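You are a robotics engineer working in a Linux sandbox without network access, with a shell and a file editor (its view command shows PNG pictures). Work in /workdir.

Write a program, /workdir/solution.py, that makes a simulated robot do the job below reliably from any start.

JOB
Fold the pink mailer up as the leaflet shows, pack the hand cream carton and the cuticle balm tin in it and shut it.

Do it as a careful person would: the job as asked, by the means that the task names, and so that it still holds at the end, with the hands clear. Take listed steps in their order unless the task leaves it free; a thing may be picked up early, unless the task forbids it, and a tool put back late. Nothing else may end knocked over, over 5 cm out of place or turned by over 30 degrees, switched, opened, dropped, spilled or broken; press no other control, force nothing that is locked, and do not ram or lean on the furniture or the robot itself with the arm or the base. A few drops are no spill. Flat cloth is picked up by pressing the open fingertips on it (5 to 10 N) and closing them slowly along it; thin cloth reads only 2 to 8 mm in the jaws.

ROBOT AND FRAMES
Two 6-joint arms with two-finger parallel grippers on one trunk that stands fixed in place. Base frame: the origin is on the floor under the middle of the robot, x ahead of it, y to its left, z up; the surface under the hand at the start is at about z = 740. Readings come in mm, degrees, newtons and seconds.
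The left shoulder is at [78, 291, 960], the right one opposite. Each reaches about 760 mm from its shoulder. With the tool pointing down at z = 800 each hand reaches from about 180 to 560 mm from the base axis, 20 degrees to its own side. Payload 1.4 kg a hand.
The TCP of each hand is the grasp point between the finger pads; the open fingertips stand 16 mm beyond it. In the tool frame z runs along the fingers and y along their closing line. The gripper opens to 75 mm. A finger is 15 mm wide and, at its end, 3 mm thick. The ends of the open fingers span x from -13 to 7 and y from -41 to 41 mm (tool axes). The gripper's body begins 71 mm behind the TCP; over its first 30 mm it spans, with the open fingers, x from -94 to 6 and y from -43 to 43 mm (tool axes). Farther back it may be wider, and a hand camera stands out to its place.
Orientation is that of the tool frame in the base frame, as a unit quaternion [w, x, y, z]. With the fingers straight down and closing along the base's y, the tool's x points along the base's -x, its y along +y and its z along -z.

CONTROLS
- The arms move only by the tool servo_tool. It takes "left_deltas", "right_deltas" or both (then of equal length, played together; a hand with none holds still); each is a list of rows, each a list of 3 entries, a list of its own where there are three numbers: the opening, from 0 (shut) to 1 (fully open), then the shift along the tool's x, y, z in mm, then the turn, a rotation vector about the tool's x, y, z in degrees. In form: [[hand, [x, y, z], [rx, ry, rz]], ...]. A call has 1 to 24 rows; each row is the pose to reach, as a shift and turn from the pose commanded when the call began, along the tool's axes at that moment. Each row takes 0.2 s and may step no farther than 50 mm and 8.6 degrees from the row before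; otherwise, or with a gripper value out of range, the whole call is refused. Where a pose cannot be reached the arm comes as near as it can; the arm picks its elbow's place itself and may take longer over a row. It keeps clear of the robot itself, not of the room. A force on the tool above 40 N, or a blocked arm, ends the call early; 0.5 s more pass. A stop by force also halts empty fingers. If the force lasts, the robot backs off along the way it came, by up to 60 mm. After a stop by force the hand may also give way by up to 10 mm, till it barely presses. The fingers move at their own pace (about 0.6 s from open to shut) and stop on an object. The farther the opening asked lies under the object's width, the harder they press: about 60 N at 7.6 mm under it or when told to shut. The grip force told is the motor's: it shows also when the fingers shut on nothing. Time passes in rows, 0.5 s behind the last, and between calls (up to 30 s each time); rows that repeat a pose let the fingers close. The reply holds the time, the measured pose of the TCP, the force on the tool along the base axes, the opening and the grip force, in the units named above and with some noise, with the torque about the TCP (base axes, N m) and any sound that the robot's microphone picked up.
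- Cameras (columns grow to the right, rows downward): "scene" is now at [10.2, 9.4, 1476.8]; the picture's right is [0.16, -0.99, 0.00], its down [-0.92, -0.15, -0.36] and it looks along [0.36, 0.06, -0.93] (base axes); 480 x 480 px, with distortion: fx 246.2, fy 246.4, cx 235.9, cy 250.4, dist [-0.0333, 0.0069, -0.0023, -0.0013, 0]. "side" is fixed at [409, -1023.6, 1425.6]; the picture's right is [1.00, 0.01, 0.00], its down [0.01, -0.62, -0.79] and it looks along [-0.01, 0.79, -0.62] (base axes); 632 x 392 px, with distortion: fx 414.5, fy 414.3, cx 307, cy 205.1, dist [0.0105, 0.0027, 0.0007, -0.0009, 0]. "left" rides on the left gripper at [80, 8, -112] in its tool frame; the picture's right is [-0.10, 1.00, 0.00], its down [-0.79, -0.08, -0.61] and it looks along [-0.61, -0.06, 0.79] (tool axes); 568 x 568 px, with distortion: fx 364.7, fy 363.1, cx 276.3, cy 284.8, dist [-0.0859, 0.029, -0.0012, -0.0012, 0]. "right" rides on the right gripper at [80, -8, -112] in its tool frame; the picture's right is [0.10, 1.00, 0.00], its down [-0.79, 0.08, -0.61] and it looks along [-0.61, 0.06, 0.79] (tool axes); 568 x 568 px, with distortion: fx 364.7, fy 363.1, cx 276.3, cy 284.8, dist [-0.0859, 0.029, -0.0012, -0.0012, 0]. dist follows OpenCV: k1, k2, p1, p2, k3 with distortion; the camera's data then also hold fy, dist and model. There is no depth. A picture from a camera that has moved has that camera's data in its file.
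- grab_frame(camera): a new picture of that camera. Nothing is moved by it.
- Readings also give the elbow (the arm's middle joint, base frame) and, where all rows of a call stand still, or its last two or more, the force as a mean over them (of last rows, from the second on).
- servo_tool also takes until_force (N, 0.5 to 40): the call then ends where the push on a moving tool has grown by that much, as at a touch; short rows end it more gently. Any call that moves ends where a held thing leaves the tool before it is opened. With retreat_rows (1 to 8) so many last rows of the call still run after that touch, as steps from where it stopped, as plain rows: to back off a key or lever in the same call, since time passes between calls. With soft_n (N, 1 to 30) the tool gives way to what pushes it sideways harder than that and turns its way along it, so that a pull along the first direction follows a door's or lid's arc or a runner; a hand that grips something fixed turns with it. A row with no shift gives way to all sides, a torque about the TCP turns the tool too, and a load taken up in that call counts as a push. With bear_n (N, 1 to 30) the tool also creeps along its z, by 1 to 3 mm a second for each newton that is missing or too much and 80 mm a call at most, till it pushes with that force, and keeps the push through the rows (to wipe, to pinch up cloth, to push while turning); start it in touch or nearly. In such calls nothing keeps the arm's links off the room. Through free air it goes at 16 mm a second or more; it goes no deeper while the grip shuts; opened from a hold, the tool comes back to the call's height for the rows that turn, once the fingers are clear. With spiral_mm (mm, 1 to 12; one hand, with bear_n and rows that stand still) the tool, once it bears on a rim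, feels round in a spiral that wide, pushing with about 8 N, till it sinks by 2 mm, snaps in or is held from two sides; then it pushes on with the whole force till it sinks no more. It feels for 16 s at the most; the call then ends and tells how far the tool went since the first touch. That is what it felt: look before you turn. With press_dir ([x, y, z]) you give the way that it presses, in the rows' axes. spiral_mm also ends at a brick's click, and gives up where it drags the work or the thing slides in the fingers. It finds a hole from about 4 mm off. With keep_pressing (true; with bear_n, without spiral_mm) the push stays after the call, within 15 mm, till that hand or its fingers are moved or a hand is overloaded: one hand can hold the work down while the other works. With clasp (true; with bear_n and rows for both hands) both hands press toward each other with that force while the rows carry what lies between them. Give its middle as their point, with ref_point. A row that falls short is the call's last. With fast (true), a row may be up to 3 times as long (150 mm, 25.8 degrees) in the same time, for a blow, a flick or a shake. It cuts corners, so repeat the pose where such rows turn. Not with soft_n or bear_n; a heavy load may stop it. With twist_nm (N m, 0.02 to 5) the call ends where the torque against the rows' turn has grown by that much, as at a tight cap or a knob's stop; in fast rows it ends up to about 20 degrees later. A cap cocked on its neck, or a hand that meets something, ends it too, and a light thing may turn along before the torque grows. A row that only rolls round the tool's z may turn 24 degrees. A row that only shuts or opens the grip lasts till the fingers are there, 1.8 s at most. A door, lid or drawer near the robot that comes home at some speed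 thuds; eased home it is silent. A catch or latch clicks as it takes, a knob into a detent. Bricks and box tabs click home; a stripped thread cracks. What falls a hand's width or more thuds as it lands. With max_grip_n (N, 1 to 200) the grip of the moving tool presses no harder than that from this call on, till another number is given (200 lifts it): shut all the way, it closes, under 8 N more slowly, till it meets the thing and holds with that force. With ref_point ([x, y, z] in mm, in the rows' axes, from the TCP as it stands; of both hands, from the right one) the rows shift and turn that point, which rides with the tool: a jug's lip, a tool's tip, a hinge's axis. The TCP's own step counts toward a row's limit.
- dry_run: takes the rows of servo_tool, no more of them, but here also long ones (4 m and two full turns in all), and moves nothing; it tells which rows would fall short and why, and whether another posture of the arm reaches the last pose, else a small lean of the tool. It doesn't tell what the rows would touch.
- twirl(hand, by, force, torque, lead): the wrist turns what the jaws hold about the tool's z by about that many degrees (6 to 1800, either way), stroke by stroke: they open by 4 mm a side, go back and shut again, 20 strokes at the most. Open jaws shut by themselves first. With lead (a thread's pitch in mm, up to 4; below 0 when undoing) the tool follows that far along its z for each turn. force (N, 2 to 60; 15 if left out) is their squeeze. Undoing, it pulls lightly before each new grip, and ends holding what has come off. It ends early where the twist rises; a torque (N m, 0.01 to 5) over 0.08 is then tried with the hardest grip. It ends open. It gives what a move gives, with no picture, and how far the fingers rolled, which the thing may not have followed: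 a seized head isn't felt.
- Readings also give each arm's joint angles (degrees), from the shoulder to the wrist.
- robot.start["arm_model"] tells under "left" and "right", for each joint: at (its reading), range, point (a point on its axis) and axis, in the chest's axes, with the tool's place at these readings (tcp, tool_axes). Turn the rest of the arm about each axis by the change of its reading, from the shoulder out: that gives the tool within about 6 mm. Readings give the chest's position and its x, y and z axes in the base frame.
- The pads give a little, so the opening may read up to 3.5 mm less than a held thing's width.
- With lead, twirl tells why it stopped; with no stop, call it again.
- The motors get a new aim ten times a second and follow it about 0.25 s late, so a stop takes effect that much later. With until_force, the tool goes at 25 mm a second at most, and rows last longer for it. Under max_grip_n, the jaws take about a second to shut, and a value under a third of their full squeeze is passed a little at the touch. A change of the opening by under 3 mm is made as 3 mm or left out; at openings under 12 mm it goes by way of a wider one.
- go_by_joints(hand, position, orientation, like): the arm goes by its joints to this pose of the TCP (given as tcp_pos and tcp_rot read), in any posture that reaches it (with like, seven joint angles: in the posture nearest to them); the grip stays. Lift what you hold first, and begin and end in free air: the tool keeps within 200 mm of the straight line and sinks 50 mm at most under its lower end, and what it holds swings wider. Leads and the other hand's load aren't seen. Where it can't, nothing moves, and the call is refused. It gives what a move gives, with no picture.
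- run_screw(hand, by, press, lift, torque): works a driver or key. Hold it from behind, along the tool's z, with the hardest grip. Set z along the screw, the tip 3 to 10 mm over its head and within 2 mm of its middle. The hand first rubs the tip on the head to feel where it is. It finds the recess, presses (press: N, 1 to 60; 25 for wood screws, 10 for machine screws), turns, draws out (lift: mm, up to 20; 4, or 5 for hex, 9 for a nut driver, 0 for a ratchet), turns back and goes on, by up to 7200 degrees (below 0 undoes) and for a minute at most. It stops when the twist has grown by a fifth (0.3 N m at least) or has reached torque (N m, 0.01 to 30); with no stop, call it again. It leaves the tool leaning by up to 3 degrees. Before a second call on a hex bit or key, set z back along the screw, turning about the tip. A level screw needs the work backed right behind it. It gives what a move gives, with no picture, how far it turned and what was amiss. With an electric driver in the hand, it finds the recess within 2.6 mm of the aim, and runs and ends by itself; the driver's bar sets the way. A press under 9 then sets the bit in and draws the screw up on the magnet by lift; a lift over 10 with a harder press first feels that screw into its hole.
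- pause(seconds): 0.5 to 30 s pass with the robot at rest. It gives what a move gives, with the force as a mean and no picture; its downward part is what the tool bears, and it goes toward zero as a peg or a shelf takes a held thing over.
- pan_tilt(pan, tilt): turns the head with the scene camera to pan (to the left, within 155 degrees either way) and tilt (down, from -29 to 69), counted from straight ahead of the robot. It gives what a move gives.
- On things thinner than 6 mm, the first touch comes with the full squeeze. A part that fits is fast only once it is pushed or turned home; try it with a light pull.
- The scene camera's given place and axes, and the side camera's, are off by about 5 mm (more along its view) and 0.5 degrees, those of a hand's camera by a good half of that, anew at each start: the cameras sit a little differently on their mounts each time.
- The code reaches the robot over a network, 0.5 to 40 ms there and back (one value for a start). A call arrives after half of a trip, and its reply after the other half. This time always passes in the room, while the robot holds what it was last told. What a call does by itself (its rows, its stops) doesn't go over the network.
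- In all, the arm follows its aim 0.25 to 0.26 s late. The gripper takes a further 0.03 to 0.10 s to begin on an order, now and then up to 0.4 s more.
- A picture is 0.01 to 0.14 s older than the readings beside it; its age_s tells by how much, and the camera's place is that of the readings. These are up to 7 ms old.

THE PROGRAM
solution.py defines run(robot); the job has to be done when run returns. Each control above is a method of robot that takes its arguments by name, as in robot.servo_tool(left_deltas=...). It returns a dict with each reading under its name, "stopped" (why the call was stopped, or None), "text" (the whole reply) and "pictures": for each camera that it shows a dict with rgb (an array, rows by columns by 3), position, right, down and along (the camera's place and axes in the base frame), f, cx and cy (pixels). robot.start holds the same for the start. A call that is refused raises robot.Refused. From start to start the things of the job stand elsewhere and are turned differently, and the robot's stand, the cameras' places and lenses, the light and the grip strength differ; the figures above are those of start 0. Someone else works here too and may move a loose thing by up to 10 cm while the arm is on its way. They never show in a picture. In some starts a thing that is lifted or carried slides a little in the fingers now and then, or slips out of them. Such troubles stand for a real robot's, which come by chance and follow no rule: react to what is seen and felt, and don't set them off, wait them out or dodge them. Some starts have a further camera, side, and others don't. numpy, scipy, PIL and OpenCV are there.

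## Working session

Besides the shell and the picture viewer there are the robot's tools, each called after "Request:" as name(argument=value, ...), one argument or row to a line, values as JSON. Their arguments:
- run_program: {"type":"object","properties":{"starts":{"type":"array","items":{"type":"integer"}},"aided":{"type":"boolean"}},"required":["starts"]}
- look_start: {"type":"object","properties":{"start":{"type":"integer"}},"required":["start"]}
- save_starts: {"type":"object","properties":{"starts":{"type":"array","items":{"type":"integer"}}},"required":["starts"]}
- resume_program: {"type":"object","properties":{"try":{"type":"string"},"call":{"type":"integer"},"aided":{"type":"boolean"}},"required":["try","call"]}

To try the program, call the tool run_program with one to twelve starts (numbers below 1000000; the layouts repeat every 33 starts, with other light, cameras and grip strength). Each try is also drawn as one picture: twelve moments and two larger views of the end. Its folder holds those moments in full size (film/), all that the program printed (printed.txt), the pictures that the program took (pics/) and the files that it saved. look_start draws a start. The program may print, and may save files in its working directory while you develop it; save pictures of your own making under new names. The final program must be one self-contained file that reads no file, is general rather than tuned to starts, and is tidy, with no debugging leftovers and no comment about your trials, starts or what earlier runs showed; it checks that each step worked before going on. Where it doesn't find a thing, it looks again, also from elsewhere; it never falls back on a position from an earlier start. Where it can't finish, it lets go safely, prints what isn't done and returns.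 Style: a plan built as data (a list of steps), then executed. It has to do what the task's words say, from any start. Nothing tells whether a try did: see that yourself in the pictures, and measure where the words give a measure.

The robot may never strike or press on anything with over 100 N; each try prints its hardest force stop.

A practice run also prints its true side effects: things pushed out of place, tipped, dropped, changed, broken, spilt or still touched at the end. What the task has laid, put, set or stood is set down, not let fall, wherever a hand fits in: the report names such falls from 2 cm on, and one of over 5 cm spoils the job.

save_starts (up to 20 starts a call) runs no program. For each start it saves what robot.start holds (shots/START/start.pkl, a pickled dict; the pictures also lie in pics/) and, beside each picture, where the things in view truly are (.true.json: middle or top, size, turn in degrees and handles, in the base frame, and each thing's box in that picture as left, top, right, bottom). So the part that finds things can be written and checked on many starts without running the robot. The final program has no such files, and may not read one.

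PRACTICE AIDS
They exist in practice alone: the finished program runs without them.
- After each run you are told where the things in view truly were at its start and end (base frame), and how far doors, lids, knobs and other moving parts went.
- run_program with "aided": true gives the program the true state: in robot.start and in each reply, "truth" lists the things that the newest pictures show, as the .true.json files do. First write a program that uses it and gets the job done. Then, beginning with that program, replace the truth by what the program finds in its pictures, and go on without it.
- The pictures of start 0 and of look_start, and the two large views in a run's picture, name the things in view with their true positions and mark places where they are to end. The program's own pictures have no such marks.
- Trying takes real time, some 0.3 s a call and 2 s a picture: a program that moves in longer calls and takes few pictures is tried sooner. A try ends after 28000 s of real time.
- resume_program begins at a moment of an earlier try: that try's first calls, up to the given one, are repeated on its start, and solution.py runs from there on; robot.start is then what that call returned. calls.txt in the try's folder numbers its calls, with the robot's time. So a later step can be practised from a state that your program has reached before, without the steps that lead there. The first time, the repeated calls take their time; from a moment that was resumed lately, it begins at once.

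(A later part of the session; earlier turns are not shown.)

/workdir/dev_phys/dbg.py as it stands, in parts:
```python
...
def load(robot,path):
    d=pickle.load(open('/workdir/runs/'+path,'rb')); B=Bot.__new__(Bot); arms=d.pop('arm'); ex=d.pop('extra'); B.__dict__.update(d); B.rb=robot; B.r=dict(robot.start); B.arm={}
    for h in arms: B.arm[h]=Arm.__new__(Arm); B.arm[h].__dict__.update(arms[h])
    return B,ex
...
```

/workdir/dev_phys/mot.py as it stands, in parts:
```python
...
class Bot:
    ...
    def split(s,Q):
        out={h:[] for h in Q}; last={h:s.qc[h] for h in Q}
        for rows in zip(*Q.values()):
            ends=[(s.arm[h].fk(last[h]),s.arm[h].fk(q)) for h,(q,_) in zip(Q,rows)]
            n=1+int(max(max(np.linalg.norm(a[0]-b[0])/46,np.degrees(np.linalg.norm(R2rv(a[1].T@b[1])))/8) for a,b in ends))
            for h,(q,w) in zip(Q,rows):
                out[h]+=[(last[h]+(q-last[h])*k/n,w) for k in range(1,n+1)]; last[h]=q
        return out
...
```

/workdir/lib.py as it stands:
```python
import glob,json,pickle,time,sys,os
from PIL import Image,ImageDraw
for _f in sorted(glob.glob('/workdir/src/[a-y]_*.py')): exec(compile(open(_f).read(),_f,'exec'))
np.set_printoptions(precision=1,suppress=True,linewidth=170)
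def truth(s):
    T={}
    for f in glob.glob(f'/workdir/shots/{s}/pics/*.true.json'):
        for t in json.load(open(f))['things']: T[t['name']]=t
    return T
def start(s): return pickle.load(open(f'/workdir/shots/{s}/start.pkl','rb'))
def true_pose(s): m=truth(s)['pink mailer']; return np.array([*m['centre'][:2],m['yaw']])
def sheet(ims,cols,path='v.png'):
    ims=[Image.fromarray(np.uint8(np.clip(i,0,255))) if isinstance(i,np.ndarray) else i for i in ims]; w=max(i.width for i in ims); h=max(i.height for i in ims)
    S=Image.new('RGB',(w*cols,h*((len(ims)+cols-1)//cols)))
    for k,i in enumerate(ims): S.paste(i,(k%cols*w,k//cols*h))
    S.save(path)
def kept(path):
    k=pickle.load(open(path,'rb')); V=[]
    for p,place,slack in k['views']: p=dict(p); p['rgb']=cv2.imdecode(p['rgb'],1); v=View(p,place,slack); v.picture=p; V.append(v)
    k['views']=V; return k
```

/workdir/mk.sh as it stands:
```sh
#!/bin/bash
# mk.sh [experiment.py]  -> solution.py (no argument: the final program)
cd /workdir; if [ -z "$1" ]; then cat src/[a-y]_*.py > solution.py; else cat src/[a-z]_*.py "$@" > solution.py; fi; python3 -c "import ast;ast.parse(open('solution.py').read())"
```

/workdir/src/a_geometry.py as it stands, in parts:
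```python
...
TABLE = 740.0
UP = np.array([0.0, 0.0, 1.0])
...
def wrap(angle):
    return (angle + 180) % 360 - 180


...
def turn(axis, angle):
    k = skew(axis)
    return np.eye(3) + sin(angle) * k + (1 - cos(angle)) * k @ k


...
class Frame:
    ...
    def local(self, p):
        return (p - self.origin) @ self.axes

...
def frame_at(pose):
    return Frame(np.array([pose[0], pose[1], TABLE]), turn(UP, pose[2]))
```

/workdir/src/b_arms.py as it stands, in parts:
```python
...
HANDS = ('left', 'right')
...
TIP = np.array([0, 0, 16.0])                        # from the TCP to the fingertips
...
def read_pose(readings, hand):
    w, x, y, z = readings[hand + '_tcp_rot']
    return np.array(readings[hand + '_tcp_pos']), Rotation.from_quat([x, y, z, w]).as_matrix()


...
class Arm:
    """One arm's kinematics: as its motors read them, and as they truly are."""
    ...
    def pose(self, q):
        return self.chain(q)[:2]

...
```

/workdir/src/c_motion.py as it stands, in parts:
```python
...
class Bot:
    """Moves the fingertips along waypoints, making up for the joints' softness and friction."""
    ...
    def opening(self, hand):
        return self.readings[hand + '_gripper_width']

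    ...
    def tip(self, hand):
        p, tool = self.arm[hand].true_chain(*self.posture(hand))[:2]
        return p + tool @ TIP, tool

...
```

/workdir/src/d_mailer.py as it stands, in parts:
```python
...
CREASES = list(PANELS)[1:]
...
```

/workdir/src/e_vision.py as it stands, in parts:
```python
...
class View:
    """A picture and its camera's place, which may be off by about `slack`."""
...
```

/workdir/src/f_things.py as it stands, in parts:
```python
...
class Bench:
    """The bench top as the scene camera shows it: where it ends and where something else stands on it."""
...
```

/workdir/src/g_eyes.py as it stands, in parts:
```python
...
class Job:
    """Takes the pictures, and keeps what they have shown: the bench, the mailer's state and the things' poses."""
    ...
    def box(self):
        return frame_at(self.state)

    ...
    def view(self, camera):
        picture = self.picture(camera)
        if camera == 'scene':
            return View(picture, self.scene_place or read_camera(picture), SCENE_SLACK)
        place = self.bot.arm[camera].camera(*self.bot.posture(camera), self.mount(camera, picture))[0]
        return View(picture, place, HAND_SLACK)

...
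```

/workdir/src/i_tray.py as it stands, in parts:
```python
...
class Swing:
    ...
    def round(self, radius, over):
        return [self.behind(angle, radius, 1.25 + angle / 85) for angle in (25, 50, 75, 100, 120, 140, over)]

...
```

```bash
cd /workdir; df -h . | tail -1; cat > src/z_dev.py <<'E'
# ---- dev hooks
import pickle,os,time,traceback,sys,glob,gzip
np.set_printoptions(precision=1,suppress=True,linewidth=200)
class D: calls=0; T={}; fresh={}; off=None; out=None; top=None; depth=0; subst=True; stop=None; skip=None
def log(*a):
    D.out=D.out or open('log.txt','w'); print(D.calls,*a,file=D.out,flush=True)
_call=Bot.call
def call(self,control,**kw):
    r=_call(self,control,**kw); D.calls+=1
    for t in r.get('truth',[]) if control=='grab_frame' else []: D.T[t['name']]=t; D.fresh[t['name']]=D.calls
    odd=[l for l in r['text'].split('\n') if l and not l.startswith(('t:','left_','right_','chest','head','left joints','right joints','stops so','picture','left camera','right camera'))]
    if control!='grab_frame' and (odd or r['stopped']): log('  !!',[o[:170] for o in odd])
    return r
Bot.call=call
def zipped(p):
    p=dict(p); p['rgb']=cv2.imencode('.png',p['rgb'])[1]; return p
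_vinit=View.__init__
def vinit(self,picture,place,slack): _vinit(self,picture,place,slack); self.picture=picture
View.__init__=vinit
def keep(tag,views,**extra):
    pickle.dump(dict(views=[(zipped(v.picture),v.place,v.slack) for v in views],T=dict(D.T),fresh=dict(D.fresh),calls=D.calls,off=D.off,**extra),open(f'k{D.calls:04d}_{tag}.pkl','wb'))
def true_name(n):
    w=n.split(); return 'pink mailer '+({'front':'front wall','back':'back wall','lid':'lid','tuck':'tuck flap'}.get(n) or w[0]+' '+{'outer':'outer wall','top':'wall top','inner':'inner wall','wing':'lid wing'}.get(w[1],' '.join(w[1:])))
def to_cal(t):
    p=np.array([*t['centre'][:2],t['yaw']],float)
    if D.off is None: return p
    a,b=D.off; return np.r_[b[:2]+turn(UP,b[2]-a[2])[:2,:2]@(p[:2]-a[:2]),p[2]+b[2]-a[2]]
def true_state(like,age=4):
    if 'pink mailer' not in D.T: return None
    x=np.r_[to_cal(D.T['pink mailer']),[D.T[true_name(n)]['now'] if D.fresh.get(true_name(n),-99)>=D.calls-age else np.nan for n in CREASES]]
    x[2]=like[2]+wrap(x[2]-like[2]); return x
SHORT=[''.join(w[0] for w in n.split()).upper() if ' ' in n else n for n in CREASES]
def show(x,t=None):
    if t is None: return f'{x[:3]} '+' '.join(f'{n}={a:.0f}' for n,a in zip(SHORT,x[3:]) if a>2.5)
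    return f'{t[:3]} err{x[:3]-t[:3]} '+' '.join(f'{n}={b:.0f}'+(f'({a-b:+.0f})' if abs(a-b)>2.5 else '') if b==b else f'{n}~{a:.0f}' for n,a,b in zip(SHORT,x[3:],t[3:]) if a>2.5 or b>2.5)
_calibrate=Job.calibrate
def calibrate(self):
    _calibrate(self)
    if 'pink mailer' in D.T: D.off=(to_cal(D.T['pink mailer']),self.state[:3].copy()); D.off[0][2]=D.off[1][2]+wrap(D.off[0][2]-D.off[1][2]); log('offset',D.off[1]-D.off[0])
    log('blank',self.state[:3],'edge',self.bench.edge,'lead',self.lead,things(self))
def things(job): return ' '.join(f"{t.name[-6:]} {job.things.get(t.name)}"+(f" true {to_cal(D.T[t.name])}" if t.name in D.T else '') for t in (CARTON,TIN))
PLAN[0]=PLAN[0]._replace(action=calibrate)
_interpret=Job.interpret
def interpret(self,views,*a):
    prior,moved,c=self.state.copy(),set(self.moved),time.process_time(); t=true_state(prior); keep('look',views,prior=prior,moved=moved,true=t,things=dict(self.things))
    try: _interpret(self,views,*a); bad=None
    except Trouble as e: bad=e
    log(f'  look {time.process_time()-c:.1f}s',bad or '',show(self.state,t))
    if t is not None and D.subst:
        e=np.nan_to_num(np.abs(self.state-t)); wrong=e>np.r_[9,9,3,np.full(len(CREASES),12)]
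        if bad or wrong.any(): log('  SUBST',[n for n,w in zip(['x','y','yaw']+SHORT,wrong) if w]); self.state=np.where(np.isnan(t),self.state,t); self.moved=set()
    elif bad: raise bad
Job.interpret=interpret
_refine=Job.refine
def refine(self,hand,*a):
    prior=self.state.copy(); got=[]; view=self.view; self.view=lambda c:got.append(view(c)) or got[-1]
    try: _refine(self,hand,*a)
    finally: del self.view; t=true_state(prior,1); keep('refine',got,prior=prior,true=t); log('  refine',hand,self.state[:3]-prior[:3],'' if t is None else f'err {self.state[:3]-t[:3]}')
Job.refine=refine
_search=search_thing
def search_thing(view,bench,thing,pose,*a):
    p,s=_search(view,bench,thing,pose,*a); log('  thing',thing.name[-6:],p,f'{s:.2f}','err %s'%(p-to_cal(D.T[thing.name])) if thing.name in D.T else '')
    if view.focal[0]>300: keep('thing',[view],name=thing.name,pose=pose,args=a)
    return p,s
def dump(job):
    b=job.bot; return dict(job={k:v for k,v in vars(job).items() if k not in('bot','bench')},bench=job.bench and vars(job.bench),bot={k:v for k,v in vars(b).items() if k not in('robot','arm','readings')},
        readings={k:v for k,v in b.readings.items() if k not in('pictures','truth')},arm={h:vars(a) for h,a in b.arm.items()},D={k:getattr(D,k) for k in('calls','T','fresh','off','top')})
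def undump(job,s,robot):
    vars(job).update(s['job']); job.bench=Bench.__new__(Bench); vars(job.bench).update(s['bench']); job.bot=b=Bot.__new__(Bot); vars(b).update(s['bot']); b.robot=robot; b.readings=s['readings']; b.arm={}
    for h in HANDS: b.arm[h]=Arm.__new__(Arm); vars(b.arm[h]).update(s['arm'][h])
    for k,v in s['D'].items(): setattr(D,k,v)
def tag(r): return f"{r['t']:.1f}_{r['left_tcp_pos'][0]:.1f}_{r['right_tcp_pos'][1]:.1f}"
_init=Job.__init__
def init(self,robot):
    if robot.start['t']==0: return _init(self,robot)
    f=sorted(glob.glob(f'/workdir/runs/*/s*_{tag(robot.start)}.gz'))[-1]; undump(self,pickle.load(gzip.open(f)),robot); D.skip=D.top; log('resumed',f); self.bot.readings.update(robot.start); resumed(self)
def resumed(job): pass
Job.__init__=init
class Halt(BaseException): pass
_achieve=achieve
def achieve(job,step):
    if D.skip and D.skip!=step.name: return
    D.skip=None
    if not D.depth:
        D.top=step.name
        if D.stop and step.name.startswith(D.stop): save(job); raise Halt
    D.depth+=1
    try: _achieve(job,step)
    finally: D.depth-=1
def save(job):
    if job.bench: pickle.dump(dump(job),gzip.open(f's{D.calls:04d}_{tag(job.bot.readings)}.gz','wb',1))
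_attempt=attempt
def attempt(job,step):
    save(job); log('STEP',step.name,f"t={job.bot.readings['t']:.0f}"); _attempt(job,step)
_print=print
def print(*a,**k):
    if 'file' not in k: log('PRINT',*a)
    _print(*a,**k)
_run=run
def run(robot):
    try: _run(robot); log('END')
    except Halt: log('HALT')
    except Exception: log(traceback.format_exc()); raise
E
cat > e1.py <<'E'
D.stop='lift the left side'
E
./mk.sh e1.py; python3 fake.py 32 | head -70
```

```text
/dev/vda        252G  2.3G   79G   3% /
put the hand cream carton aside 28s [424. -33. -81.]
put the cuticle balm tin aside 27s [424. -33. -81.]
lay the blank sideways 14s [394.2 -54.9  -0. ]
lift the front wall 19s [394.2 -54.9  -0. ]
lift the tuck flap 19s [394.2 -54.9  -0. ]
raise the front and the back wall 50s [394.2 -54.9  -0. ]
  ~~ raise the front and the back wall r rail/front 3
turn the box to face the robot 22s [399.   -9.1 -75. ]
  ~~ turn the box to face the robot r cam/tuck -1
turn the box to face the robot 18s [400.   0. -90.]
lift the left side 18s [400.   0. -90.]
lift the right side 18s [400.   0. -90.]
fold the left ears in 54s [400.   0. -90.]
  ~~ fold the left ears in l finger/LFE -1 bar/LFE -1 rail/LFE 2
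fold the right ears in 54s [400.   0. -90.]
  ~~ fold the right ears in l rail/LFE 2
  ~~ fold the right ears in ## r plate 0
  ~~ fold the right ears in r finger/RFE -1 bar/RFE 1 rail/RFE 4 finger/RBE -1
set the walls upright 29s [400.   0. -90.]
  ~~ set the walls upright r rail/RFE 2
  ~~ set the walls upright l bar/LW -3 rail/LW -0 finger/LW -1 finger/back -1 finger/LBE -1
roll the left side in 57s [400.   0. -90.]
  ~~ roll the left side in r rail/RFE 3
  ~~ roll the left side in ## wrists 140
  ~~ roll the left side in l rail/LFE 2
roll the right side in 57s [400.   0. -90.]
  ~~ roll the right side in l rail/LT 1 rail/LFE 3 rail/LO 3 rail/LI 2
  ~~ roll the right side in ## wrists 140
  ~~ roll the right side in r rail/RFE 2
pack the hand cream carton 31s [400.   0. -90.]
  ~~ pack the hand cream carton l bar/LFE 1 bar/LT 0 bar/LI -1
pack the cuticle balm tin 31s [400.   0. -90.]
  ~~ pack the cuticle balm tin r bar/RFE 3 bar/RT 1 bar/RI 0
fold the left wing 41s [400.   0. -90.]
  ~~ fold the left wing l finger/LW -1
  ~~ fold the left wing ## cam/housing 5
fold the right wing 41s [400.   0. -90.]
  ~~ fold the right wing l rail/LW 0
  ~~ fold the right wing r finger/RW -1
fold the tuck flap 35s [400.   0. -90.]
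  ~~ fold the tuck flap l finger/tuck -1
shut the lid 45s [400.   0. -90.]
  ~~ shut the lid l rail/tuck 3 finger/tuck -1 bar/tuck -3
32 puth putc layb liftf liftt raisef turnb turnb liftl liftr foldl foldr setw rolll rollr packh packc foldl foldr foldt shutl 709 318
```

Request:
run_program(
  starts=[32,0,13,28],
  aided=true,
)

```text
start 32: the program ran to its end; ended at 320 s after 180 calls; force stops 1, the hardest at 40 N; side effects: none; picture: runs/059_start32/film.png
truly, at the start (base frame, mm): pink mailer middle [424.0, -33.0, 741.0], turned -81.0 degrees; hand cream carton middle [510.0, 248.0, 750.0], turned -178.0 degrees; pink mailer inside top [427.0, -32.0, 743.0], turned -81.0 degrees; cuticle balm tin middle [546.0, -325.0, 749.0], turned -139.0 degrees; pink mailer left inner wall middle [393.0, 159.0, 741.0], turned to 0.0 degrees (shut 90.0, open 0.0); pink mailer right inner wall middle [454.0, -224.0, 741.0], turned to 0.0 degrees (shut 90.0, open 0.0); pink mailer left wall top middle [399.0, 125.0, 741.0], turned to 0.0 degrees (shut 90.0, open 0.0); pink mailer right wall top middle [448.0, -191.0, 741.0], turned to 0.0 degrees (shut 90.0, open 0.0); pink mailer right front ear middle [356.0, -160.0, 741.0], turned to -0.0 degrees (shut 90.0, open 0.0)
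truly, at the end (base frame, mm): pink mailer middle [400.0, -2.0, 741.0], turned -90.0 degrees; hand cream carton middle [370.0, 394.0, 750.0], turned -163.0 degrees; pink mailer inside top [404.0, -2.0, 743.0], turned -90.0 degrees; cuticle balm tin middle [550.0, -405.0, 749.0], turned -139.0 degrees; pink mailer right front ear middle [337.0, -117.0, 771.0], turned to -1.3 degrees (shut 90.0, open 0.0); pink mailer right lid wing middle [471.0, -108.0, 859.0], turned to 0.2 degrees (shut 90.0, open 0.0); pink mailer left lid wing middle [471.0, 103.0, 859.0], turned to 0.3 degrees (shut 90.0, open 0.0); pink mailer left front ear middle [337.0, 113.0, 771.0], turned to -1.3 degrees (shut 90.0, open 0.0); pink mailer right inner wall middle [400.0, -196.0, 742.0], turned to -0.1 degrees (shut 90.0, open 0.0); pink mailer left inner wall middle [400.0, 192.0, 742.0], turned to 0.0 degrees (shut 90.0, open 0.0); pink mailer right wall top middle [400.0, -162.0, 742.0], turned to 0.2 degrees (shut 90.0, open 0.0); pink mailer left wall top middle [400.0, 157.0, 742.0], turned to 0.2 degrees (shut 90.0, open 0.0); pink mailer right outer wall middle [400.0, -127.0, 742.0], turned to 0.1 degrees (shut 90.0, open 0.0); pink mailer left outer wall middle [400.0, 123.0, 742.0], turned to 0.4 degrees (shut 90.0, open 0.0); pink mailer right back ear middle [464.0, -117.0, 771.0], turned to -6.2 degrees (shut 90.0, open 0.0); pink mailer left back ear middle [464.0, 112.0, 771.0], turned to -6.2 degrees (shut 90.0, open 0.0)
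truly, parts that move: pink mailer left inner wall turns from 90 (shut) to 0 (open) degrees: 0 at the start, 0 to 0.1 on the way, 0 at the end; pink mailer right inner wall turns from 90 (shut) to 0 (open) degrees: 0 at the start, -0.1 to 0 on the way, -0.1 at the end; pink mailer left wall top turns from 90 (shut) to 0 (open) degrees: 0 at the start, 0 to 0.3 on the way, 0.2 at the end; pink mailer right wall top turns from 90 (shut) to 0 (open) degrees: 0 at the start, 0 to 0.4 on the way, 0.2 at the end; pink mailer right front ear turns from 90 (shut) to 0 (open) degrees: -0 at the start, -3.2 to 0.1 on the way, -1.3 at the end; pink mailer left lid wing turns from 90 (shut) to 0 (open) degrees: 0 at the start, 0 to 0.3 on the way, 0.3 at the end; pink mailer left back ear turns from 90 (shut) to 0 (open) degrees: 0 at the start, -18.8 to 0.3 on the way, -6.2 at the end; pink mailer left outer wall turns from 90 (shut) to 0 (open) degrees: -0 at the start, -0 to 0.5 on the way, 0.4 at the end
put the cuticle balm tin aside: the cuticle balm tin has been moved
raise the front and the back wall: stopped in row 2 (right hand): the force on the tool passed its limit at 40 N (the readings are from after the stop); the commanded pose is now the measured one

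start 0: the program ran to its end; ended at 129 s after 85 calls; force stops 0; side effects: none; picture: runs/059_start0/film.png
truly, at the start (base frame, mm): pink mailer middle [294.0, 53.0, 741.0], turned -39.0 degrees; hand cream carton middle [205.0, 356.0, 750.0], turned -161.0 degrees; pink mailer inside top [297.0, 56.0, 743.0], turned -39.0 degrees; cuticle balm tin middle [430.0, -261.0, 749.0], turned 11.0 degrees; pink mailer right front ear middle [330.0, -86.0, 741.0], turned to -0.0 degrees (shut 90.0, open 0.0); pink mailer right outer wall middle [392.0, -25.0, 741.0], turned to -0.0 degrees (shut 90.0, open 0.0); pink mailer right wall top middle [419.0, -46.0, 741.0], turned to 0.0 degrees (shut 90.0, open 0.0); pink mailer front wall middle [239.0, -15.0, 741.0], turned to 0.0 degrees (shut 90.0, open 0.0); pink mailer right inner wall middle [446.0, -68.0, 741.0], turned to 0.0 degrees (shut 90.0, open 0.0); pink mailer left back ear middle [259.0, 193.0, 741.0], turned to 0.0 degrees (shut 90.0, open 0.0); pink mailer back wall middle [349.0, 122.0, 741.0], turned to -0.0 degrees (shut 90.0, open 0.0); pink mailer left outer wall middle [197.0, 131.0, 741.0], turned to -0.0 degrees (shut 90.0, open 0.0); pink mailer left lid wing middle [321.0, 256.0, 741.0], turned to 0.0 degrees (shut 90.0, open 0.0); pink mailer lid middle [403.0, 190.0, 741.0], turned to -0.0 degrees (shut 90.0, open 0.0); pink mailer left wall top middle [169.0, 153.0, 741.0], turned to -0.0 degrees (shut 90.0, open 0.0); pink mailer right back ear middle [438.0, 49.0, 741.0], turned to 0.0 degrees (shut 90.0, open 0.0)
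truly, at the end (base frame, mm): pink mailer middle [294.0, 53.0, 741.0], turned -39.0 degrees; hand cream carton middle [205.0, 356.0, 750.0], turned -161.0 degrees; pink mailer inside top [297.0, 56.0, 743.0], turned -39.0 degrees; cuticle balm tin middle [430.0, -261.0, 749.0], turned 11.0 degrees; pink mailer left lid wing middle [321.0, 256.0, 741.0], turned to 0.0 degrees (shut 90.0, open 0.0); pink mailer tuck flap middle [455.0, 254.0, 741.0], turned to -0.0 degrees (shut 90.0, open 0.0); leaflet middle [663.0, -494.0, 873.0], turned -95.0 degrees; pink mailer left back ear middle [259.0, 193.0, 741.0], turned to 0.0 degrees (shut 90.0, open 0.0); pink mailer lid middle [403.0, 190.0, 741.0], turned to -0.0 degrees (shut 90.0, open 0.0); pink mailer left inner wall middle [143.0, 175.0, 741.0], turned to 0.0 degrees (shut 90.0, open 0.0)
truly, parts that move: pink mailer right front ear turns from 90 (shut) to 0 (open) degrees: -0 at the start, -0 to -0 on the way, -0 at the end; pink mailer right outer wall turns from 90 (shut) to 0 (open) degrees: -0 at the start, -0 to -0 on the way, -0 at the end; pink mailer right wall top turns from 90 (shut) to 0 (open) degrees: 0 at the start, 0 to 0 on the way, 0 at the end; pink mailer front wall turns from 90 (shut) to 0 (open) degrees: 0 at the start, 0 to 0 on the way, 0 at the end; pink mailer right inner wall turns from 90 (shut) to 0 (open) degrees: 0 at the start, 0 to 0 on the way, 0 at the end; pink mailer left back ear turns from 90 (shut) to 0 (open) degrees: 0 at the start, 0 to 0 on the way, 0 at the end; pink mailer back wall turns from 90 (shut) to 0 (open) degrees: -0 at the start, -0 to -0 on the way, -0 at the end; pink mailer left outer wall turns from 90 (shut) to 0 (open) degrees: -0 at the start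, -0 to -0 on the way, -0 at the end
find the blank and calibrate: an arm fell short of its pose
find the blank and calibrate: an arm fell short of its pose
find the blank and calibrate: an arm fell short of its pose
Stopped: could not find the blank and calibrate. Not done: find the blank and calibrate; put the hand cream carton aside; put the cuticle balm tin aside; lay the blank sideways; lift the front wall; lift the tuck flap; raise the front and the back wall; turn the box to face the robot; lift the left side; lift the right side; fold the left ears in; fold the right ears in; set the walls upright; roll the left side in; roll the right side in; pack the hand cream carton; pack the cuticle balm tin; fold the left wing; fold the right wing; fold the tuck flap; shut the lid.

start 13: the program ran to its end; ended at 346 s after 220 calls; force stops 1, the hardest at 40 N; side effects: none; picture: runs/059_start13/film.png
truly, at the start (base frame, mm): pink mailer middle [467.0, -183.0, 741.0], turned -35.0 degrees; hand cream carton middle [367.0, 36.0, 750.0], turned 55.0 degrees; pink mailer inside top [469.0, -179.0, 743.0], turned -35.0 degrees; cuticle balm tin middle [499.0, -423.0, 749.0], turned 26.0 degrees; pink mailer left inner wall middle [308.0, -71.0, 741.0], turned to 0.0 degrees (shut 90.0, open 0.0); pink mailer left wall top middle [336.0, -91.0, 741.0], turned to 0.0 degrees (shut 90.0, open 0.0); pink mailer left back ear middle [422.0, -46.0, 741.0], turned to 0.0 degrees (shut 90.0, open 0.0); pink mailer left outer wall middle [364.0, -111.0, 741.0], turned to -0.0 degrees (shut 90.0, open 0.0); pink mailer left lid wing middle [481.0, 21.0, 741.0], turned to 0.0 degrees (shut 90.0, open 0.0); pink mailer left front ear middle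 [323.0, -188.0, 741.0], turned to -0.0 degrees (shut 90.0, open 0.0); pink mailer back wall middle [517.0, -110.0, 741.0], turned to -0.0 degrees (shut 90.0, open 0.0); pink mailer lid middle [567.0, -40.0, 741.0], turned to -0.0 degrees (shut 90.0, open 0.0); pink mailer front wall middle [416.0, -254.0, 741.0], turned to 0.0 degrees (shut 90.0, open 0.0); pink mailer tuck flap middle [614.0, 28.0, 741.0], turned to -0.0 degrees (shut 90.0, open 0.0); pink mailer right back ear middle [611.0, -178.0, 741.0], turned to 0.0 degrees (shut 90.0, open 0.0)
truly, at the end (base frame, mm): pink mailer middle [396.0, -215.0, 742.0], turned 8.0 degrees; hand cream carton middle [367.0, 395.0, 750.0], turned -163.0 degrees; pink mailer inside top [395.0, -211.0, 743.0], turned 8.0 degrees; cuticle balm tin middle [368.0, -460.0, 749.0], turned 14.0 degrees; pink mailer left front ear middle [292.0, -297.0, 770.0], turned to -0.4 degrees (shut 90.0, open 0.0); pink mailer front wall middle [406.0, -281.0, 771.0], turned to 70.9 degrees (shut 90.0, open 0.0); pink mailer left wall top middle [238.0, -238.0, 741.0], turned to -0.1 degrees (shut 90.0, open 0.0); pink mailer left outer wall middle [272.0, -233.0, 741.0], turned to -0.0 degrees (shut 90.0, open 0.0); pink mailer left inner wall middle [204.0, -243.0, 741.0], turned to -0.1 degrees (shut 90.0, open 0.0); pink mailer right front ear middle [519.0, -264.0, 770.0], turned to -0.4 degrees (shut 90.0, open 0.0); pink mailer tuck flap middle [381.0, -113.0, 894.0], turned to -1.3 degrees (shut 90.0, open 0.0); pink mailer left lid wing middle [276.0, -119.0, 812.0], turned to -1.1 degrees (shut 90.0, open 0.0); pink mailer left back ear middle [270.0, -147.0, 749.0], turned to 0.6 degrees (shut 90.0, open 0.0)
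truly, parts that move: pink mailer left inner wall turns from 90 (shut) to 0 (open) degrees: 0 at the start, -0.1 to 0 on the way, -0.1 at the end; pink mailer left wall top turns from 90 (shut) to 0 (open) degrees: 0 at the start, -0.1 to 0.3 on the way, -0.1 at the end; pink mailer left back ear turns from 90 (shut) to 0 (open) degrees: 0 at the start, 0 to 0.6 on the way, 0.6 at the end; pink mailer left outer wall turns from 90 (shut) to 0 (open) degrees: -0 at the start, -0.6 to 0.9 on the way, -0 at the end; pink mailer left lid wing turns from 90 (shut) to 0 (open) degrees: 0 at the start, -5.3 to 0.4 on the way, -1.1 at the end; pink mailer left front ear turns from 90 (shut) to 0 (open) degrees: -0 at the start, -0.4 to -0 on the way, -0.4 at the end; pink mailer back wall turns from 90 (shut) to 0 (open) degrees: -0 at the start, -0.1 to 31 on the way, 14.1 at the end; pink mailer lid turns from 90 (shut) to 0 (open) degrees: -0 at the start, -0.4 to 137.5 on the way, 82.2 at the end
raise the front and the back wall: stopped in row 3 (right hand): the force on the tool passed its limit at 40 N (the readings are from after the stop); the commanded pose is now the measured one
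raise the front and the back wall: the mailer is not where it was seen
raise the front and the back wall: the mailer is not where it was seen
Stopped: could not raise the front and the back wall. Not done: raise the front and the back wall; turn the box to face the robot; lift the left side; lift the right side; fold the left ears in; fold the right ears in; set the walls upright; roll the left side in; roll the right side in; pack the hand cream carton; pack the cuticle balm tin; fold the left wing; fold the right wing; fold the tuck flap; shut the lid.

start 28: the program ran to its end; ended at 359 s after 190 calls; force stops 1, the hardest at 40 N; side effects: none; picture: runs/059_start28/film.png
truly, at the start (base frame, mm): pink mailer middle [454.0, 17.0, 741.0], turned -60.0 degrees; hand cream carton middle [680.0, 358.0, 750.0], turned -60.0 degrees; pink mailer inside top [458.0, 19.0, 743.0], turned -60.0 degrees; cuticle balm tin middle [566.0, -309.0, 749.0], turned -163.0 degrees; pink mailer front wall middle [378.0, -27.0, 741.0], turned to 0.0 degrees (shut 90.0, open 0.0); pink mailer right front ear middle [437.0, -126.0, 741.0], turned to -0.0 degrees (shut 90.0, open 0.0); pink mailer left front ear middle [322.0, 73.0, 741.0], turned to -0.0 degrees (shut 90.0, open 0.0); pink mailer right outer wall middle [517.0, -91.0, 741.0], turned to -0.0 degrees (shut 90.0, open 0.0); pink mailer right wall top middle [534.0, -121.0, 741.0], turned to 0.0 degrees (shut 90.0, open 0.0); pink mailer left outer wall middle [392.0, 125.0, 741.0], turned to -0.0 degrees (shut 90.0, open 0.0); pink mailer left inner wall middle [357.0, 185.0, 741.0], turned to 0.0 degrees (shut 90.0, open 0.0); pink mailer right inner wall middle [551.0, -151.0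, 741.0], turned to 0.0 degrees (shut 90.0, open 0.0); pink mailer left wall top middle [374.0, 156.0, 741.0], turned to 0.0 degrees (shut 90.0, open 0.0); pink mailer back wall middle [530.0, 61.0, 741.0], turned to -0.0 degrees (shut 90.0, open 0.0); pink mailer right back ear middle [587.0, -39.0, 741.0], turned to 0.0 degrees (shut 90.0, open 0.0); pink mailer left back ear middle [472.0, 160.0, 741.0], turned to 0.0 degrees (shut 90.0, open 0.0)
truly, at the end (base frame, mm): pink mailer middle [454.0, 17.0, 741.0], turned -60.0 degrees; hand cream carton middle [680.0, 358.0, 750.0], turned -60.0 degrees; pink mailer inside top [458.0, 19.0, 743.0], turned -60.0 degrees; cuticle balm tin middle [566.0, -309.0, 749.0], turned -163.0 degrees; pink mailer left inner wall middle [357.0, 185.0, 741.0], turned to 0.0 degrees (shut 90.0, open 0.0)
truly, parts that move: pink mailer front wall turns from 90 (shut) to 0 (open) degrees: 0 at the start, 0 to 0 on the way, 0 at the end; pink mailer right front ear turns from 90 (shut) to 0 (open) degrees: -0 at the start, -0 to -0 on the way, -0 at the end; pink mailer left front ear turns from 90 (shut) to 0 (open) degrees: -0 at the start, -0 to -0 on the way, -0 at the end; pink mailer right outer wall turns from 90 (shut) to 0 (open) degrees: -0 at the start, -0 to -0 on the way, -0 at the end; pink mailer right wall top turns from 90 (shut) to 0 (open) degrees: 0 at the start, 0 to 0 on the way, 0 at the end; pink mailer left outer wall turns from 90 (shut) to 0 (open) degrees: -0 at the start, -0 to -0 on the way, -0 at the end; pink mailer left inner wall turns from 90 (shut) to 0 (open) degrees: 0 at the start, 0 to 0 on the way, 0 at the end; pink mailer right inner wall turns from 90 (shut) to 0 (open) degrees: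 0 at the start, 0 to 0 on the way, 0 at the end
put the hand cream carton aside: stopped in row 15 (left hand): the force on the tool passed its limit at 40 N (the readings are from after the stop); the commanded pose is now the measured one
Stopped: could not put the hand cream carton aside. Not done: put the hand cream carton aside; put the cuticle balm tin aside; lay the blank sideways; lift the front wall; lift the tuck flap; raise the front and the back wall; turn the box to face the robot; lift the left side; lift the right side; fold the left ears in; fold the right ears in; set the walls upright; roll the left side in; roll the right side in; pack the hand cream carton; pack the cuticle balm tin; fold the left wing; fold the right wing; fold the tuck flap; shut the lid.
```

```bash
cd /workdir; for s in 32 13; do echo == $s; cut -c1-230 runs/059_start$s/log.txt; done
```

```text
== 32
0 STEP find the blank and calibrate t=0
65   thing carton [511 252   3] 0.84 err [  1.   4. 181.]
65   thing lm tin [ 550 -318    0] 0.72 err [  4.   7. 139.]
65 offset [1.4 4.8 0.4]
65 blank [425.4 -28.2 279.4] edge 208.0 lead right carton [511 252   3] true [ 509.3  253.5 -177.6] lm tin [ 550 -318    0] true [ 549.5 -319.3 -138.6]
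69   look 1.0s  [425.4 -28.2 279.4] err[-0.4 -0.6 -0.1] 
69 STEP put the hand cream carton aside t=96
71   thing carton [518 254   2] 0.88 err [  8.7   0.5 179.6]
93   look 1.1s  [425.4 -28.2 279.4] err[-0.3 -1.6 -0.1] 
93 STEP put the cuticle balm tin aside t=125
95   thing lm tin [ 552 -355    0] 0.76 err [  0.2   9.3 138.6]
95 PRINT put the cuticle balm tin aside: the cuticle balm tin has been moved
102   look 1.1s  [425.4 -28.2 279.4] err[-0.4 -1.1 -0.1] 
102 STEP lay the blank sideways t=137
104   refine right [1.  0.3 0.1] err [ 0.5 -0.8 -0. ]
111   look 1.1s  [387.5 -50.4 354.4] err[-0.8 -1.3 -0.5] 
111 STEP lift the front wall t=153
113   refine right [ 0.8 -0.2  0.1] err [-0.1 -1.4 -0.4]
118   !! ['stopped in row 14 (right hand): the held thing left the tool; the commanded pose is now the measured one']
124   look 1.5s  [386.5 -44.4 353.4] err[-0.6 -0.5 -0. ] front=12
124 STEP lift the tuck flap t=176
126   refine left [2.4 1.8 0. ] err [1.8 1.2 0. ]
134   look 1.3s  [385.5 -46.5 353.4] err[-0.1  0.3  0.1] front=12 tuck=18
134 STEP raise the front and the back wall t=199
136   refine left [ 0.4 -0.1  0. ] err [0.2 0.2 0.1]
138   !! ['stopped in row 2 (right hand): the force on the tool passed its limit at 40 N (the readings are from after the stop); the commanded pose is now the measured one']
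138 PRINT raise the front and the back wall: stopped in row 2 (right hand): the force on the tool passed its limit at 40 N (the readings are from after the stop); the commanded pose is now the measured one
148   look 1.4s  [386.5 -45.4 353.4] err[-1.3 -0.   0.4] front=13 tuck=18
148 STEP raise the front and the back wall t=218
150   refine left [-0.3 -1.8 -0.3] err [-1.6 -1.8  0.1]
164   look 1.9s  [388.4 -35.4 354.4] err[-1.  -0.4  0.4] front=81 back=85 lid=4 tuck=22
164 STEP turn the box to face the robot t=272
172   look 1.0s  [392.2 -10.4 291.4] err[ 0.2 -0.7  0.2] front~81 back~83 lid~4 tuck=22
172 STEP turn the box to face the robot t=298
180   look 1.0s  [401.1   2.7 270.4] err[ 1.4 -1.7 -0.1] front~80 back~83 tuck~23 LT=0(+3) LI=0(+3) RI=-0(+3)
180 HALT
== 13
0 STEP find the blank and calibrate t=0
65   thing carton [371  34  55] 0.83 err [ 4. -2.  0.]
65   thing lm tin [ 503 -420    0] 0.66 err [  4.   3. -26.]
65 offset [3.2 1.1 0.2]
65 blank [ 470.2 -181.9  325.2] edge 256.0 lead right carton [371  34  55] true [369.6  36.9  55.2] lm tin [ 503 -420    0] true [ 502.8 -421.8   26.2]
69   look 1.0s  [ 470.2 -181.9  325.2] err[-1.2 -0.2 -0.1] 
69 STEP put the hand cream carton aside t=100
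71   thing carton [368  33  54] 0.88 err [-1.6 -3.9 -1.2]
96   look 1.0s  [ 470.2 -181.9  325.2] err[-1.4 -0.8 -0.1] 
96 STEP put the cuticle balm tin aside t=132
98   thing lm tin [ 506 -422    0] 0.75 err [  3.2  -0.2 -26.2]
120   look 1.0s  [ 470.2 -181.9  325.2] err[-1.5 -0.3 -0.1] 
120 STEP lay the blank sideways t=161
122   refine right [1.5 0.1 0. ] err [ 0.1 -0.3 -0.1]
129   look 1.0s  [422.8 -48.  346.2] err[-1.3 -1.1  0.3] 
129 STEP lay the blank sideways t=176
131   refine right [1.1 0.3 0.1] err [-0.2 -0.8  0.4]
137   look 1.0s  [395.9 -62.1 360.2] err[-1.1 -0.7 -0.3] 
137 STEP lift the front wall t=189
139   refine right [-0.8  0.1  0.1] err [-1.9 -0.5 -0.1]
151   look 1.3s  [394.9 -62.1 360.2] err[-0.7 -0.1 -0.3] front=14
151 STEP lift the tuck flap t=211
153   refine left [-0.1 -0.2 -0.4] err [-0.9 -0.3 -0.7]
165   look 1.4s  [393.9 -63.1 360.2] err[-0.3 -0.5 -0.2] front=14 tuck=21
165 STEP raise the front and the back wall t=237
167   refine left [-1.4 -1.2 -0.3] err [-1.8 -1.7 -0.5]
169   !! ['stopped in row 3 (right hand): the force on the tool passed its limit at 40 N (the readings are from after the stop); the commanded pose is now the measured one']
169 PRINT raise the front and the back wall: stopped in row 3 (right hand): the force on the tool passed its limit at 40 N (the readings are from after the stop); the commanded pose is now the measured one
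179   look 1.5s  [393.9 -63.1 360.2] err[-0.2  0.1 -0.1] front=14 tuck=21
179 STEP raise the front and the back wall t=256
181   refine left [-1.3 -1.9 -0.3] err [-1.6 -1.7 -0.4]
195   look 1.9s  [ 390.1 -155.1  359.2] err[-1.1  0.3  0.7] front=72 back=14(+41) lid=77(-76) tuck=-2(+23)
195   SUBST ['back', 'lid', 'tuck']
195 STEP raise the front and the back wall t=310
197   refine left [0. 0. 0.] err [-6.1 23.  -3. ]
197 PRINT raise the front and the back wall: the mailer is not where it was seen
207   look 1.0s  [ 393.2 -185.1  364.2] err[-0.2 -0.3  0.2] front=71 back=14 lid=82
207 STEP raise the front and the back wall t=325
209   refine left [0. 0. 0.] err [-8.2 24.7 -2.8]
209 PRINT raise the front and the back wall: the mailer is not where it was seen
219   look 1.0s  [ 399.3 -214.   368.2] err[0.5 0.1 0.4] front=71 back=14 lid=82
219 PRINT Stopped: could not raise the front and the back wall. Not done: raise the front and the back wall; turn the box to face the robot; lift the left side; lift the right side; fold the left ears in; fold the right ears in; s
220 END
```

```bash
cd /workdir; for s in 0 28; do echo == $s; cut -c1-230 runs/059_start$s/log.txt | head -40; done
```

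```text
== 0
0 STEP find the blank and calibrate t=0
25   !! ["left hand out of reach, approached as far as the arm can: row 9 (row 9: the arm would meet the robot's body; short by 6.0 mm and 1.0 degrees)"]
25 PRINT find the blank and calibrate: an arm fell short of its pose
28 STEP find the blank and calibrate t=43
53   !! ["left hand out of reach, approached as far as the arm can: row 9 (row 9: the arm would meet the robot's body; short by 9.0 mm and 2.0 degrees)"]
53 PRINT find the blank and calibrate: an arm fell short of its pose
56 STEP find the blank and calibrate t=84
81   !! ["left hand out of reach, approached as far as the arm can: row 9 (row 9: the arm would meet the robot's body; short by 9.0 mm and 2.0 degrees)"]
81 PRINT find the blank and calibrate: an arm fell short of its pose
84 PRINT Stopped: could not find the blank and calibrate. Not done: find the blank and calibrate; put the hand cream carton aside; put the cuticle balm tin aside; lay the blank sideways; lift the front wall; lift the tuck flap; ra
85 END
== 28
0 STEP find the blank and calibrate t=0
65   thing carton [669 346 121] 0.74 err [-11. -12. 181.]
65   thing lm tin [ 545 -314    0] 0.65 err [-21.  -5. 163.]
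65 offset [-15.   -7.   -0.9]
65 blank [439.   10.  299.1] edge 288.0 lead right carton [669 346 121] true [670.3 347.4 -60.9] lm tin [ 545 -314    0] true [ 545.8 -317.7 -163.9]
69   look 1.0s  [439.   10.  299.1] err[-1.3  0.3 -0.1] 
69 STEP put the hand cream carton aside t=99
71   thing carton [679 349 124] 0.82 err [  8.7   1.6 184.9]
75   thing carton [669 346 121] 0.74 err [ -1.3  -1.4 181.9]
75   thing lm tin [ 546 -314    0] 0.65 err [  0.2   3.7 163.9]
79   look 1.1s  [439.   10.  299.1] err[-1.1  0.1 -0.1] 
79 STEP put the hand cream carton aside t=120
81   thing carton [679 350 124] 0.81 err [  8.7   2.6 184.9]
85   thing carton [668 346 121] 0.74 err [ -2.3  -1.4 181.9]
85   thing lm tin [ 546 -314    0] 0.65 err [  0.2   3.7 163.9]
89   look 1.0s  [439.   10.  299.1] err[-1.3  0.1 -0.1] 
89 STEP put the hand cream carton aside t=142
91   thing carton [679 347 123] 0.82 err [  8.7  -0.4 183.9]
95   thing carton [669 346 121] 0.74 err [ -1.3  -1.4 181.9]
95   thing lm tin [ 546 -314    0] 0.65 err [  0.2   3.7 163.9]
99   look 1.0s  [439.   10.  299.1] err[-1.1  0.1 -0. ] 
99 STEP put the hand cream carton aside t=164
101   thing carton [679 349 123] 0.81 err [  8.7   1.6 183.9]
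102   !! ['stopped in row 15 (left hand): the force on the tool passed its limit at 40 N (the readings are from after the stop); the commanded pose is now the measured one']
102 PRINT put the hand cream carton aside: stopped in row 15 (left hand): the force on the tool passed its limit at 40 N (the readings are from after the stop); the commanded pose is now the measured one
109   look 1.1s  [439.   10.  299.1] err[-1.5 -0.7 -0.1] 
109 STEP put the hand cream carton aside t=180
111   thing carton [680 350 125] 0.79 err [  9.7   2.6 185.9]
115   thing carton [669 346 121] 0.74 err [ -1.3  -1.4 181.9]
115   thing lm tin [ 545 -315    0] 0.65 err [ -0.8   2.7 163.9]
119   look 1.0s  [439.   10.  299.1] err[-1.3 -0.5 -0.1] 
119 STEP put the hand cream carton aside t=202
121   thing carton [678 349 122] 0.82 err [  7.7   1.6 182.9]
125   thing carton [669 346 121] 0.74 err [ -1.3  -1.4 181.9]
125   thing lm tin [ 545 -314    0] 0.65 err [ -0.8   3.7 163.9]
129   look 1.0s  [439.   10.  299.1] err[-1.2  0.  -0. ] 
129 STEP put the hand cream carton aside t=223
131   thing carton [678 350 123] 0.81 err [  7.7   2.6 183.9]
135   thing carton [669 346 121] 0.73 err [ -1.3  -1.4 181.9]
135   thing lm tin [ 545 -314    0] 0.64 err [ -0.8   3.7 163.9]
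```

```bash
cd /workdir; ls runs/059_start13/film runs/059_start13/pics | head -40; sed -n 160,196p runs/059_start13/calls.txt | tr '\n' ';'
```

```text
runs/059_start13/film:
00_0s.png
01_23s.png
02_49s.png
03_78s.png
04_99s.png
05_120s.png
06_149s.png
07_176s.png
08_211s.png
09_250s.png
10_303s.png
11_346s.png

runs/059_start13/pics:
000_left.json
000_left.png
000_right.json
000_right.png
000_scene.json
000_scene.png
000_side.json
000_side.png
004_scene.json
004_scene.png
008_left.json
008_left.png
010_left.json
010_left.png
012_left.json
012_left.png
015_left.json
015_left.png
017_left.json
017_left.png
019_left.json
019_left.png
022_left.json
022_left.png
024_left.json
160 225.4 s servo_tool;161 234.0 s servo_tool;162 237.2 s servo_tool;163 237.2 s grab_frame;164 237.2 s grab_frame;165 237.2 s grab_frame;166 241.8 s servo_tool;167 241.8 s grab_frame;168 244.6 s servo_tool;169 245.6 s servo_tool;170 246.7 s servo_tool;171 247.8 s servo_tool;172 249.2 s servo_tool;173 250.3 s servo_tool;174 251.4 s servo_tool;175 252.7 s servo_tool;176 256.1 s servo_tool;177 256.1 s grab_frame;178 256.1 s grab_frame;179 256.2 s grab_frame;180 261.0 s servo_tool;181 261.0 s grab_frame;182 263.8 s servo_tool;183 267.9 s servo_tool;184 272.7 s servo_tool;185 278.1 s servo_tool;186 284.6 s pause;187 288.2 s servo_tool;188 289.7 s servo_tool;189 293.9 s servo_tool;190 303.4 s pause;191 306.1 s servo_tool;192 309.7 s servo_tool;193 309.7 s grab_frame;194 309.7 s grab_frame;195 309.8 s grab_frame;196 314.8 s servo_tool;
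```

View /workdir/runs/059_start13/film.png

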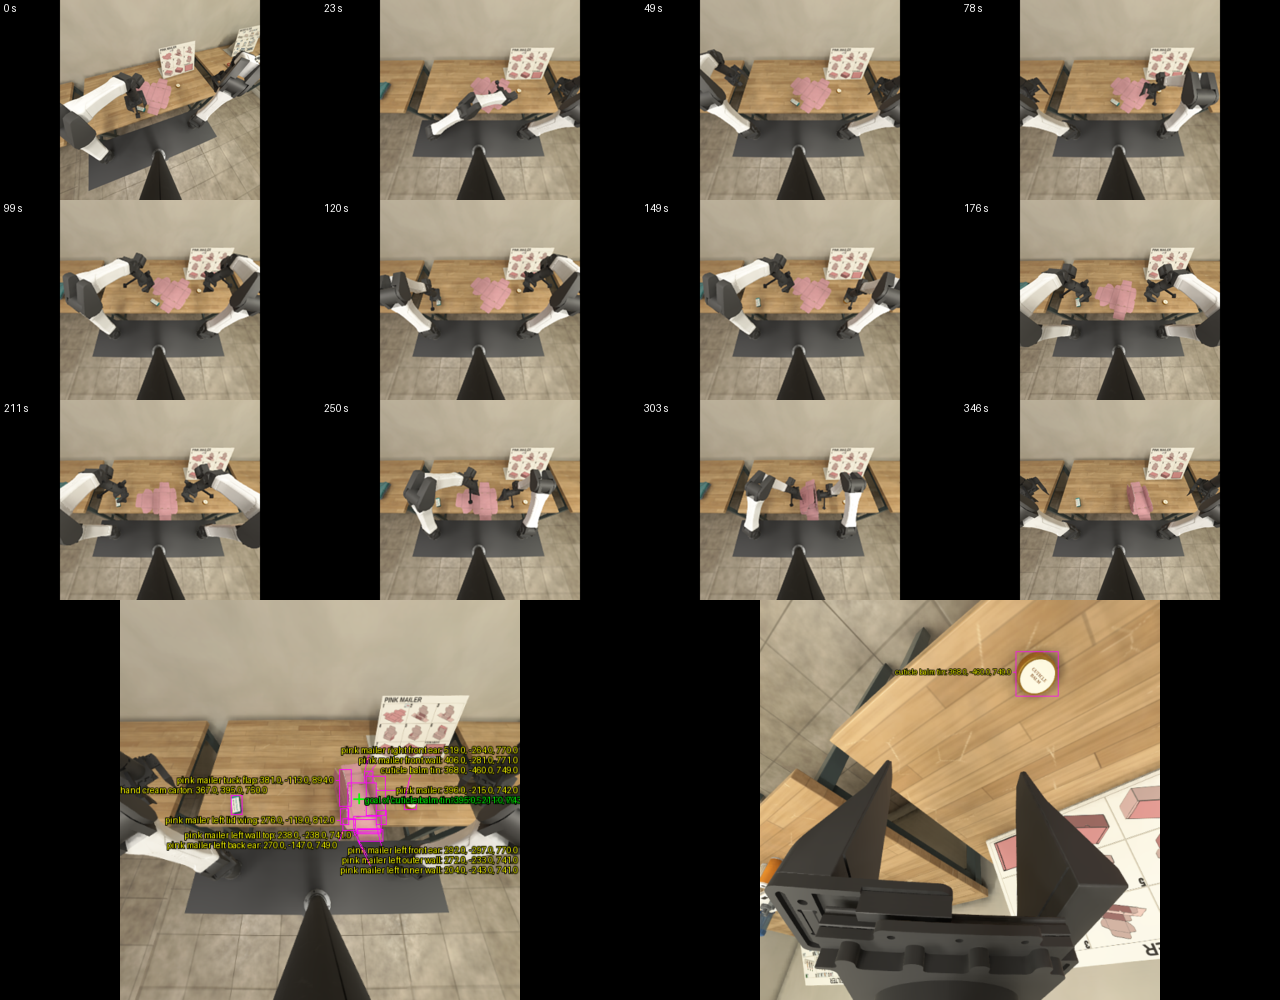

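```bash
cd /workdir; cat >> src/z_dev.py <<'E'
D.trace=0; D.job=None; D.cams=()
def loc(p): return frame_at(D.tx).local(p)
def trace(bot,r,hands,note=''):
    for c in D.cams: r=bot.call('grab_frame',camera=c)
    for t in r.get('truth',[]): D.T[t['name']]=t; D.fresh[t['name']]=D.calls
    x=true_state(D.job.state,len(D.cams)); D.tx=x
    log('   >',note,x[:3],' '.join(f'{n}={a:.0f}' for n,a in zip(SHORT,x[3:]) if abs(a)>2.5),'|',*[f"{h[0]}{loc(bot.tip(h)[0]).round()} d{(bot.tip(h)[0]-bot.arm[h].pose(bot.sent_q[h])[0]-bot.arm[h].pose(bot.sent_q[h])[1]@TIP-(bot.tip(h)[0]-read_pose(bot.readings,h)[0]-read_pose(bot.readings,h)[1]@TIP))@D.job.box.axes} w{bot.opening(h):.0f}".replace('. ',' ').replace('.]',']') for h in hands])
_send=Bot.send
def send(self,rows,**o):
    if not D.trace: return _send(self,rows,**o)
    for k in range(0,max(map(len,rows.values())),D.trace):
        try: _send(self,{h:r[k:k+D.trace] for h,r in rows.items()},**o)
        finally: trace(self,self.readings,[h for h in HANDS if self.tip(h)[0][2]<TABLE+190])
Bot.send=send
D.traced={}
_attempt2=attempt
def attempt(job,step):
    D.job=job; D.trace=next((v for k,v in D.traced.items() if step.name.startswith(k)),0); _attempt2(job,step)
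E
cat > e1.py <<'E'
D.stop='turn the box'; D.traced={'raise':5}; D.cams=('scene',)
def resumed(job): job.tries['raise the front and the back wall']=3
E
./mk.sh e1.py; ls runs/059_start13/*.gz | tail -5
```

```text
runs/059_start13/s0151_211.3_313.9_-213.2.gz
runs/059_start13/s0165_237.2_314.6_-216.0.gz
runs/059_start13/s0179_256.1_316.9_-190.2.gz
runs/059_start13/s0195_309.7_316.5_-287.3.gz
runs/059_start13/s0207_325.3_314.6_-366.1.gz
```

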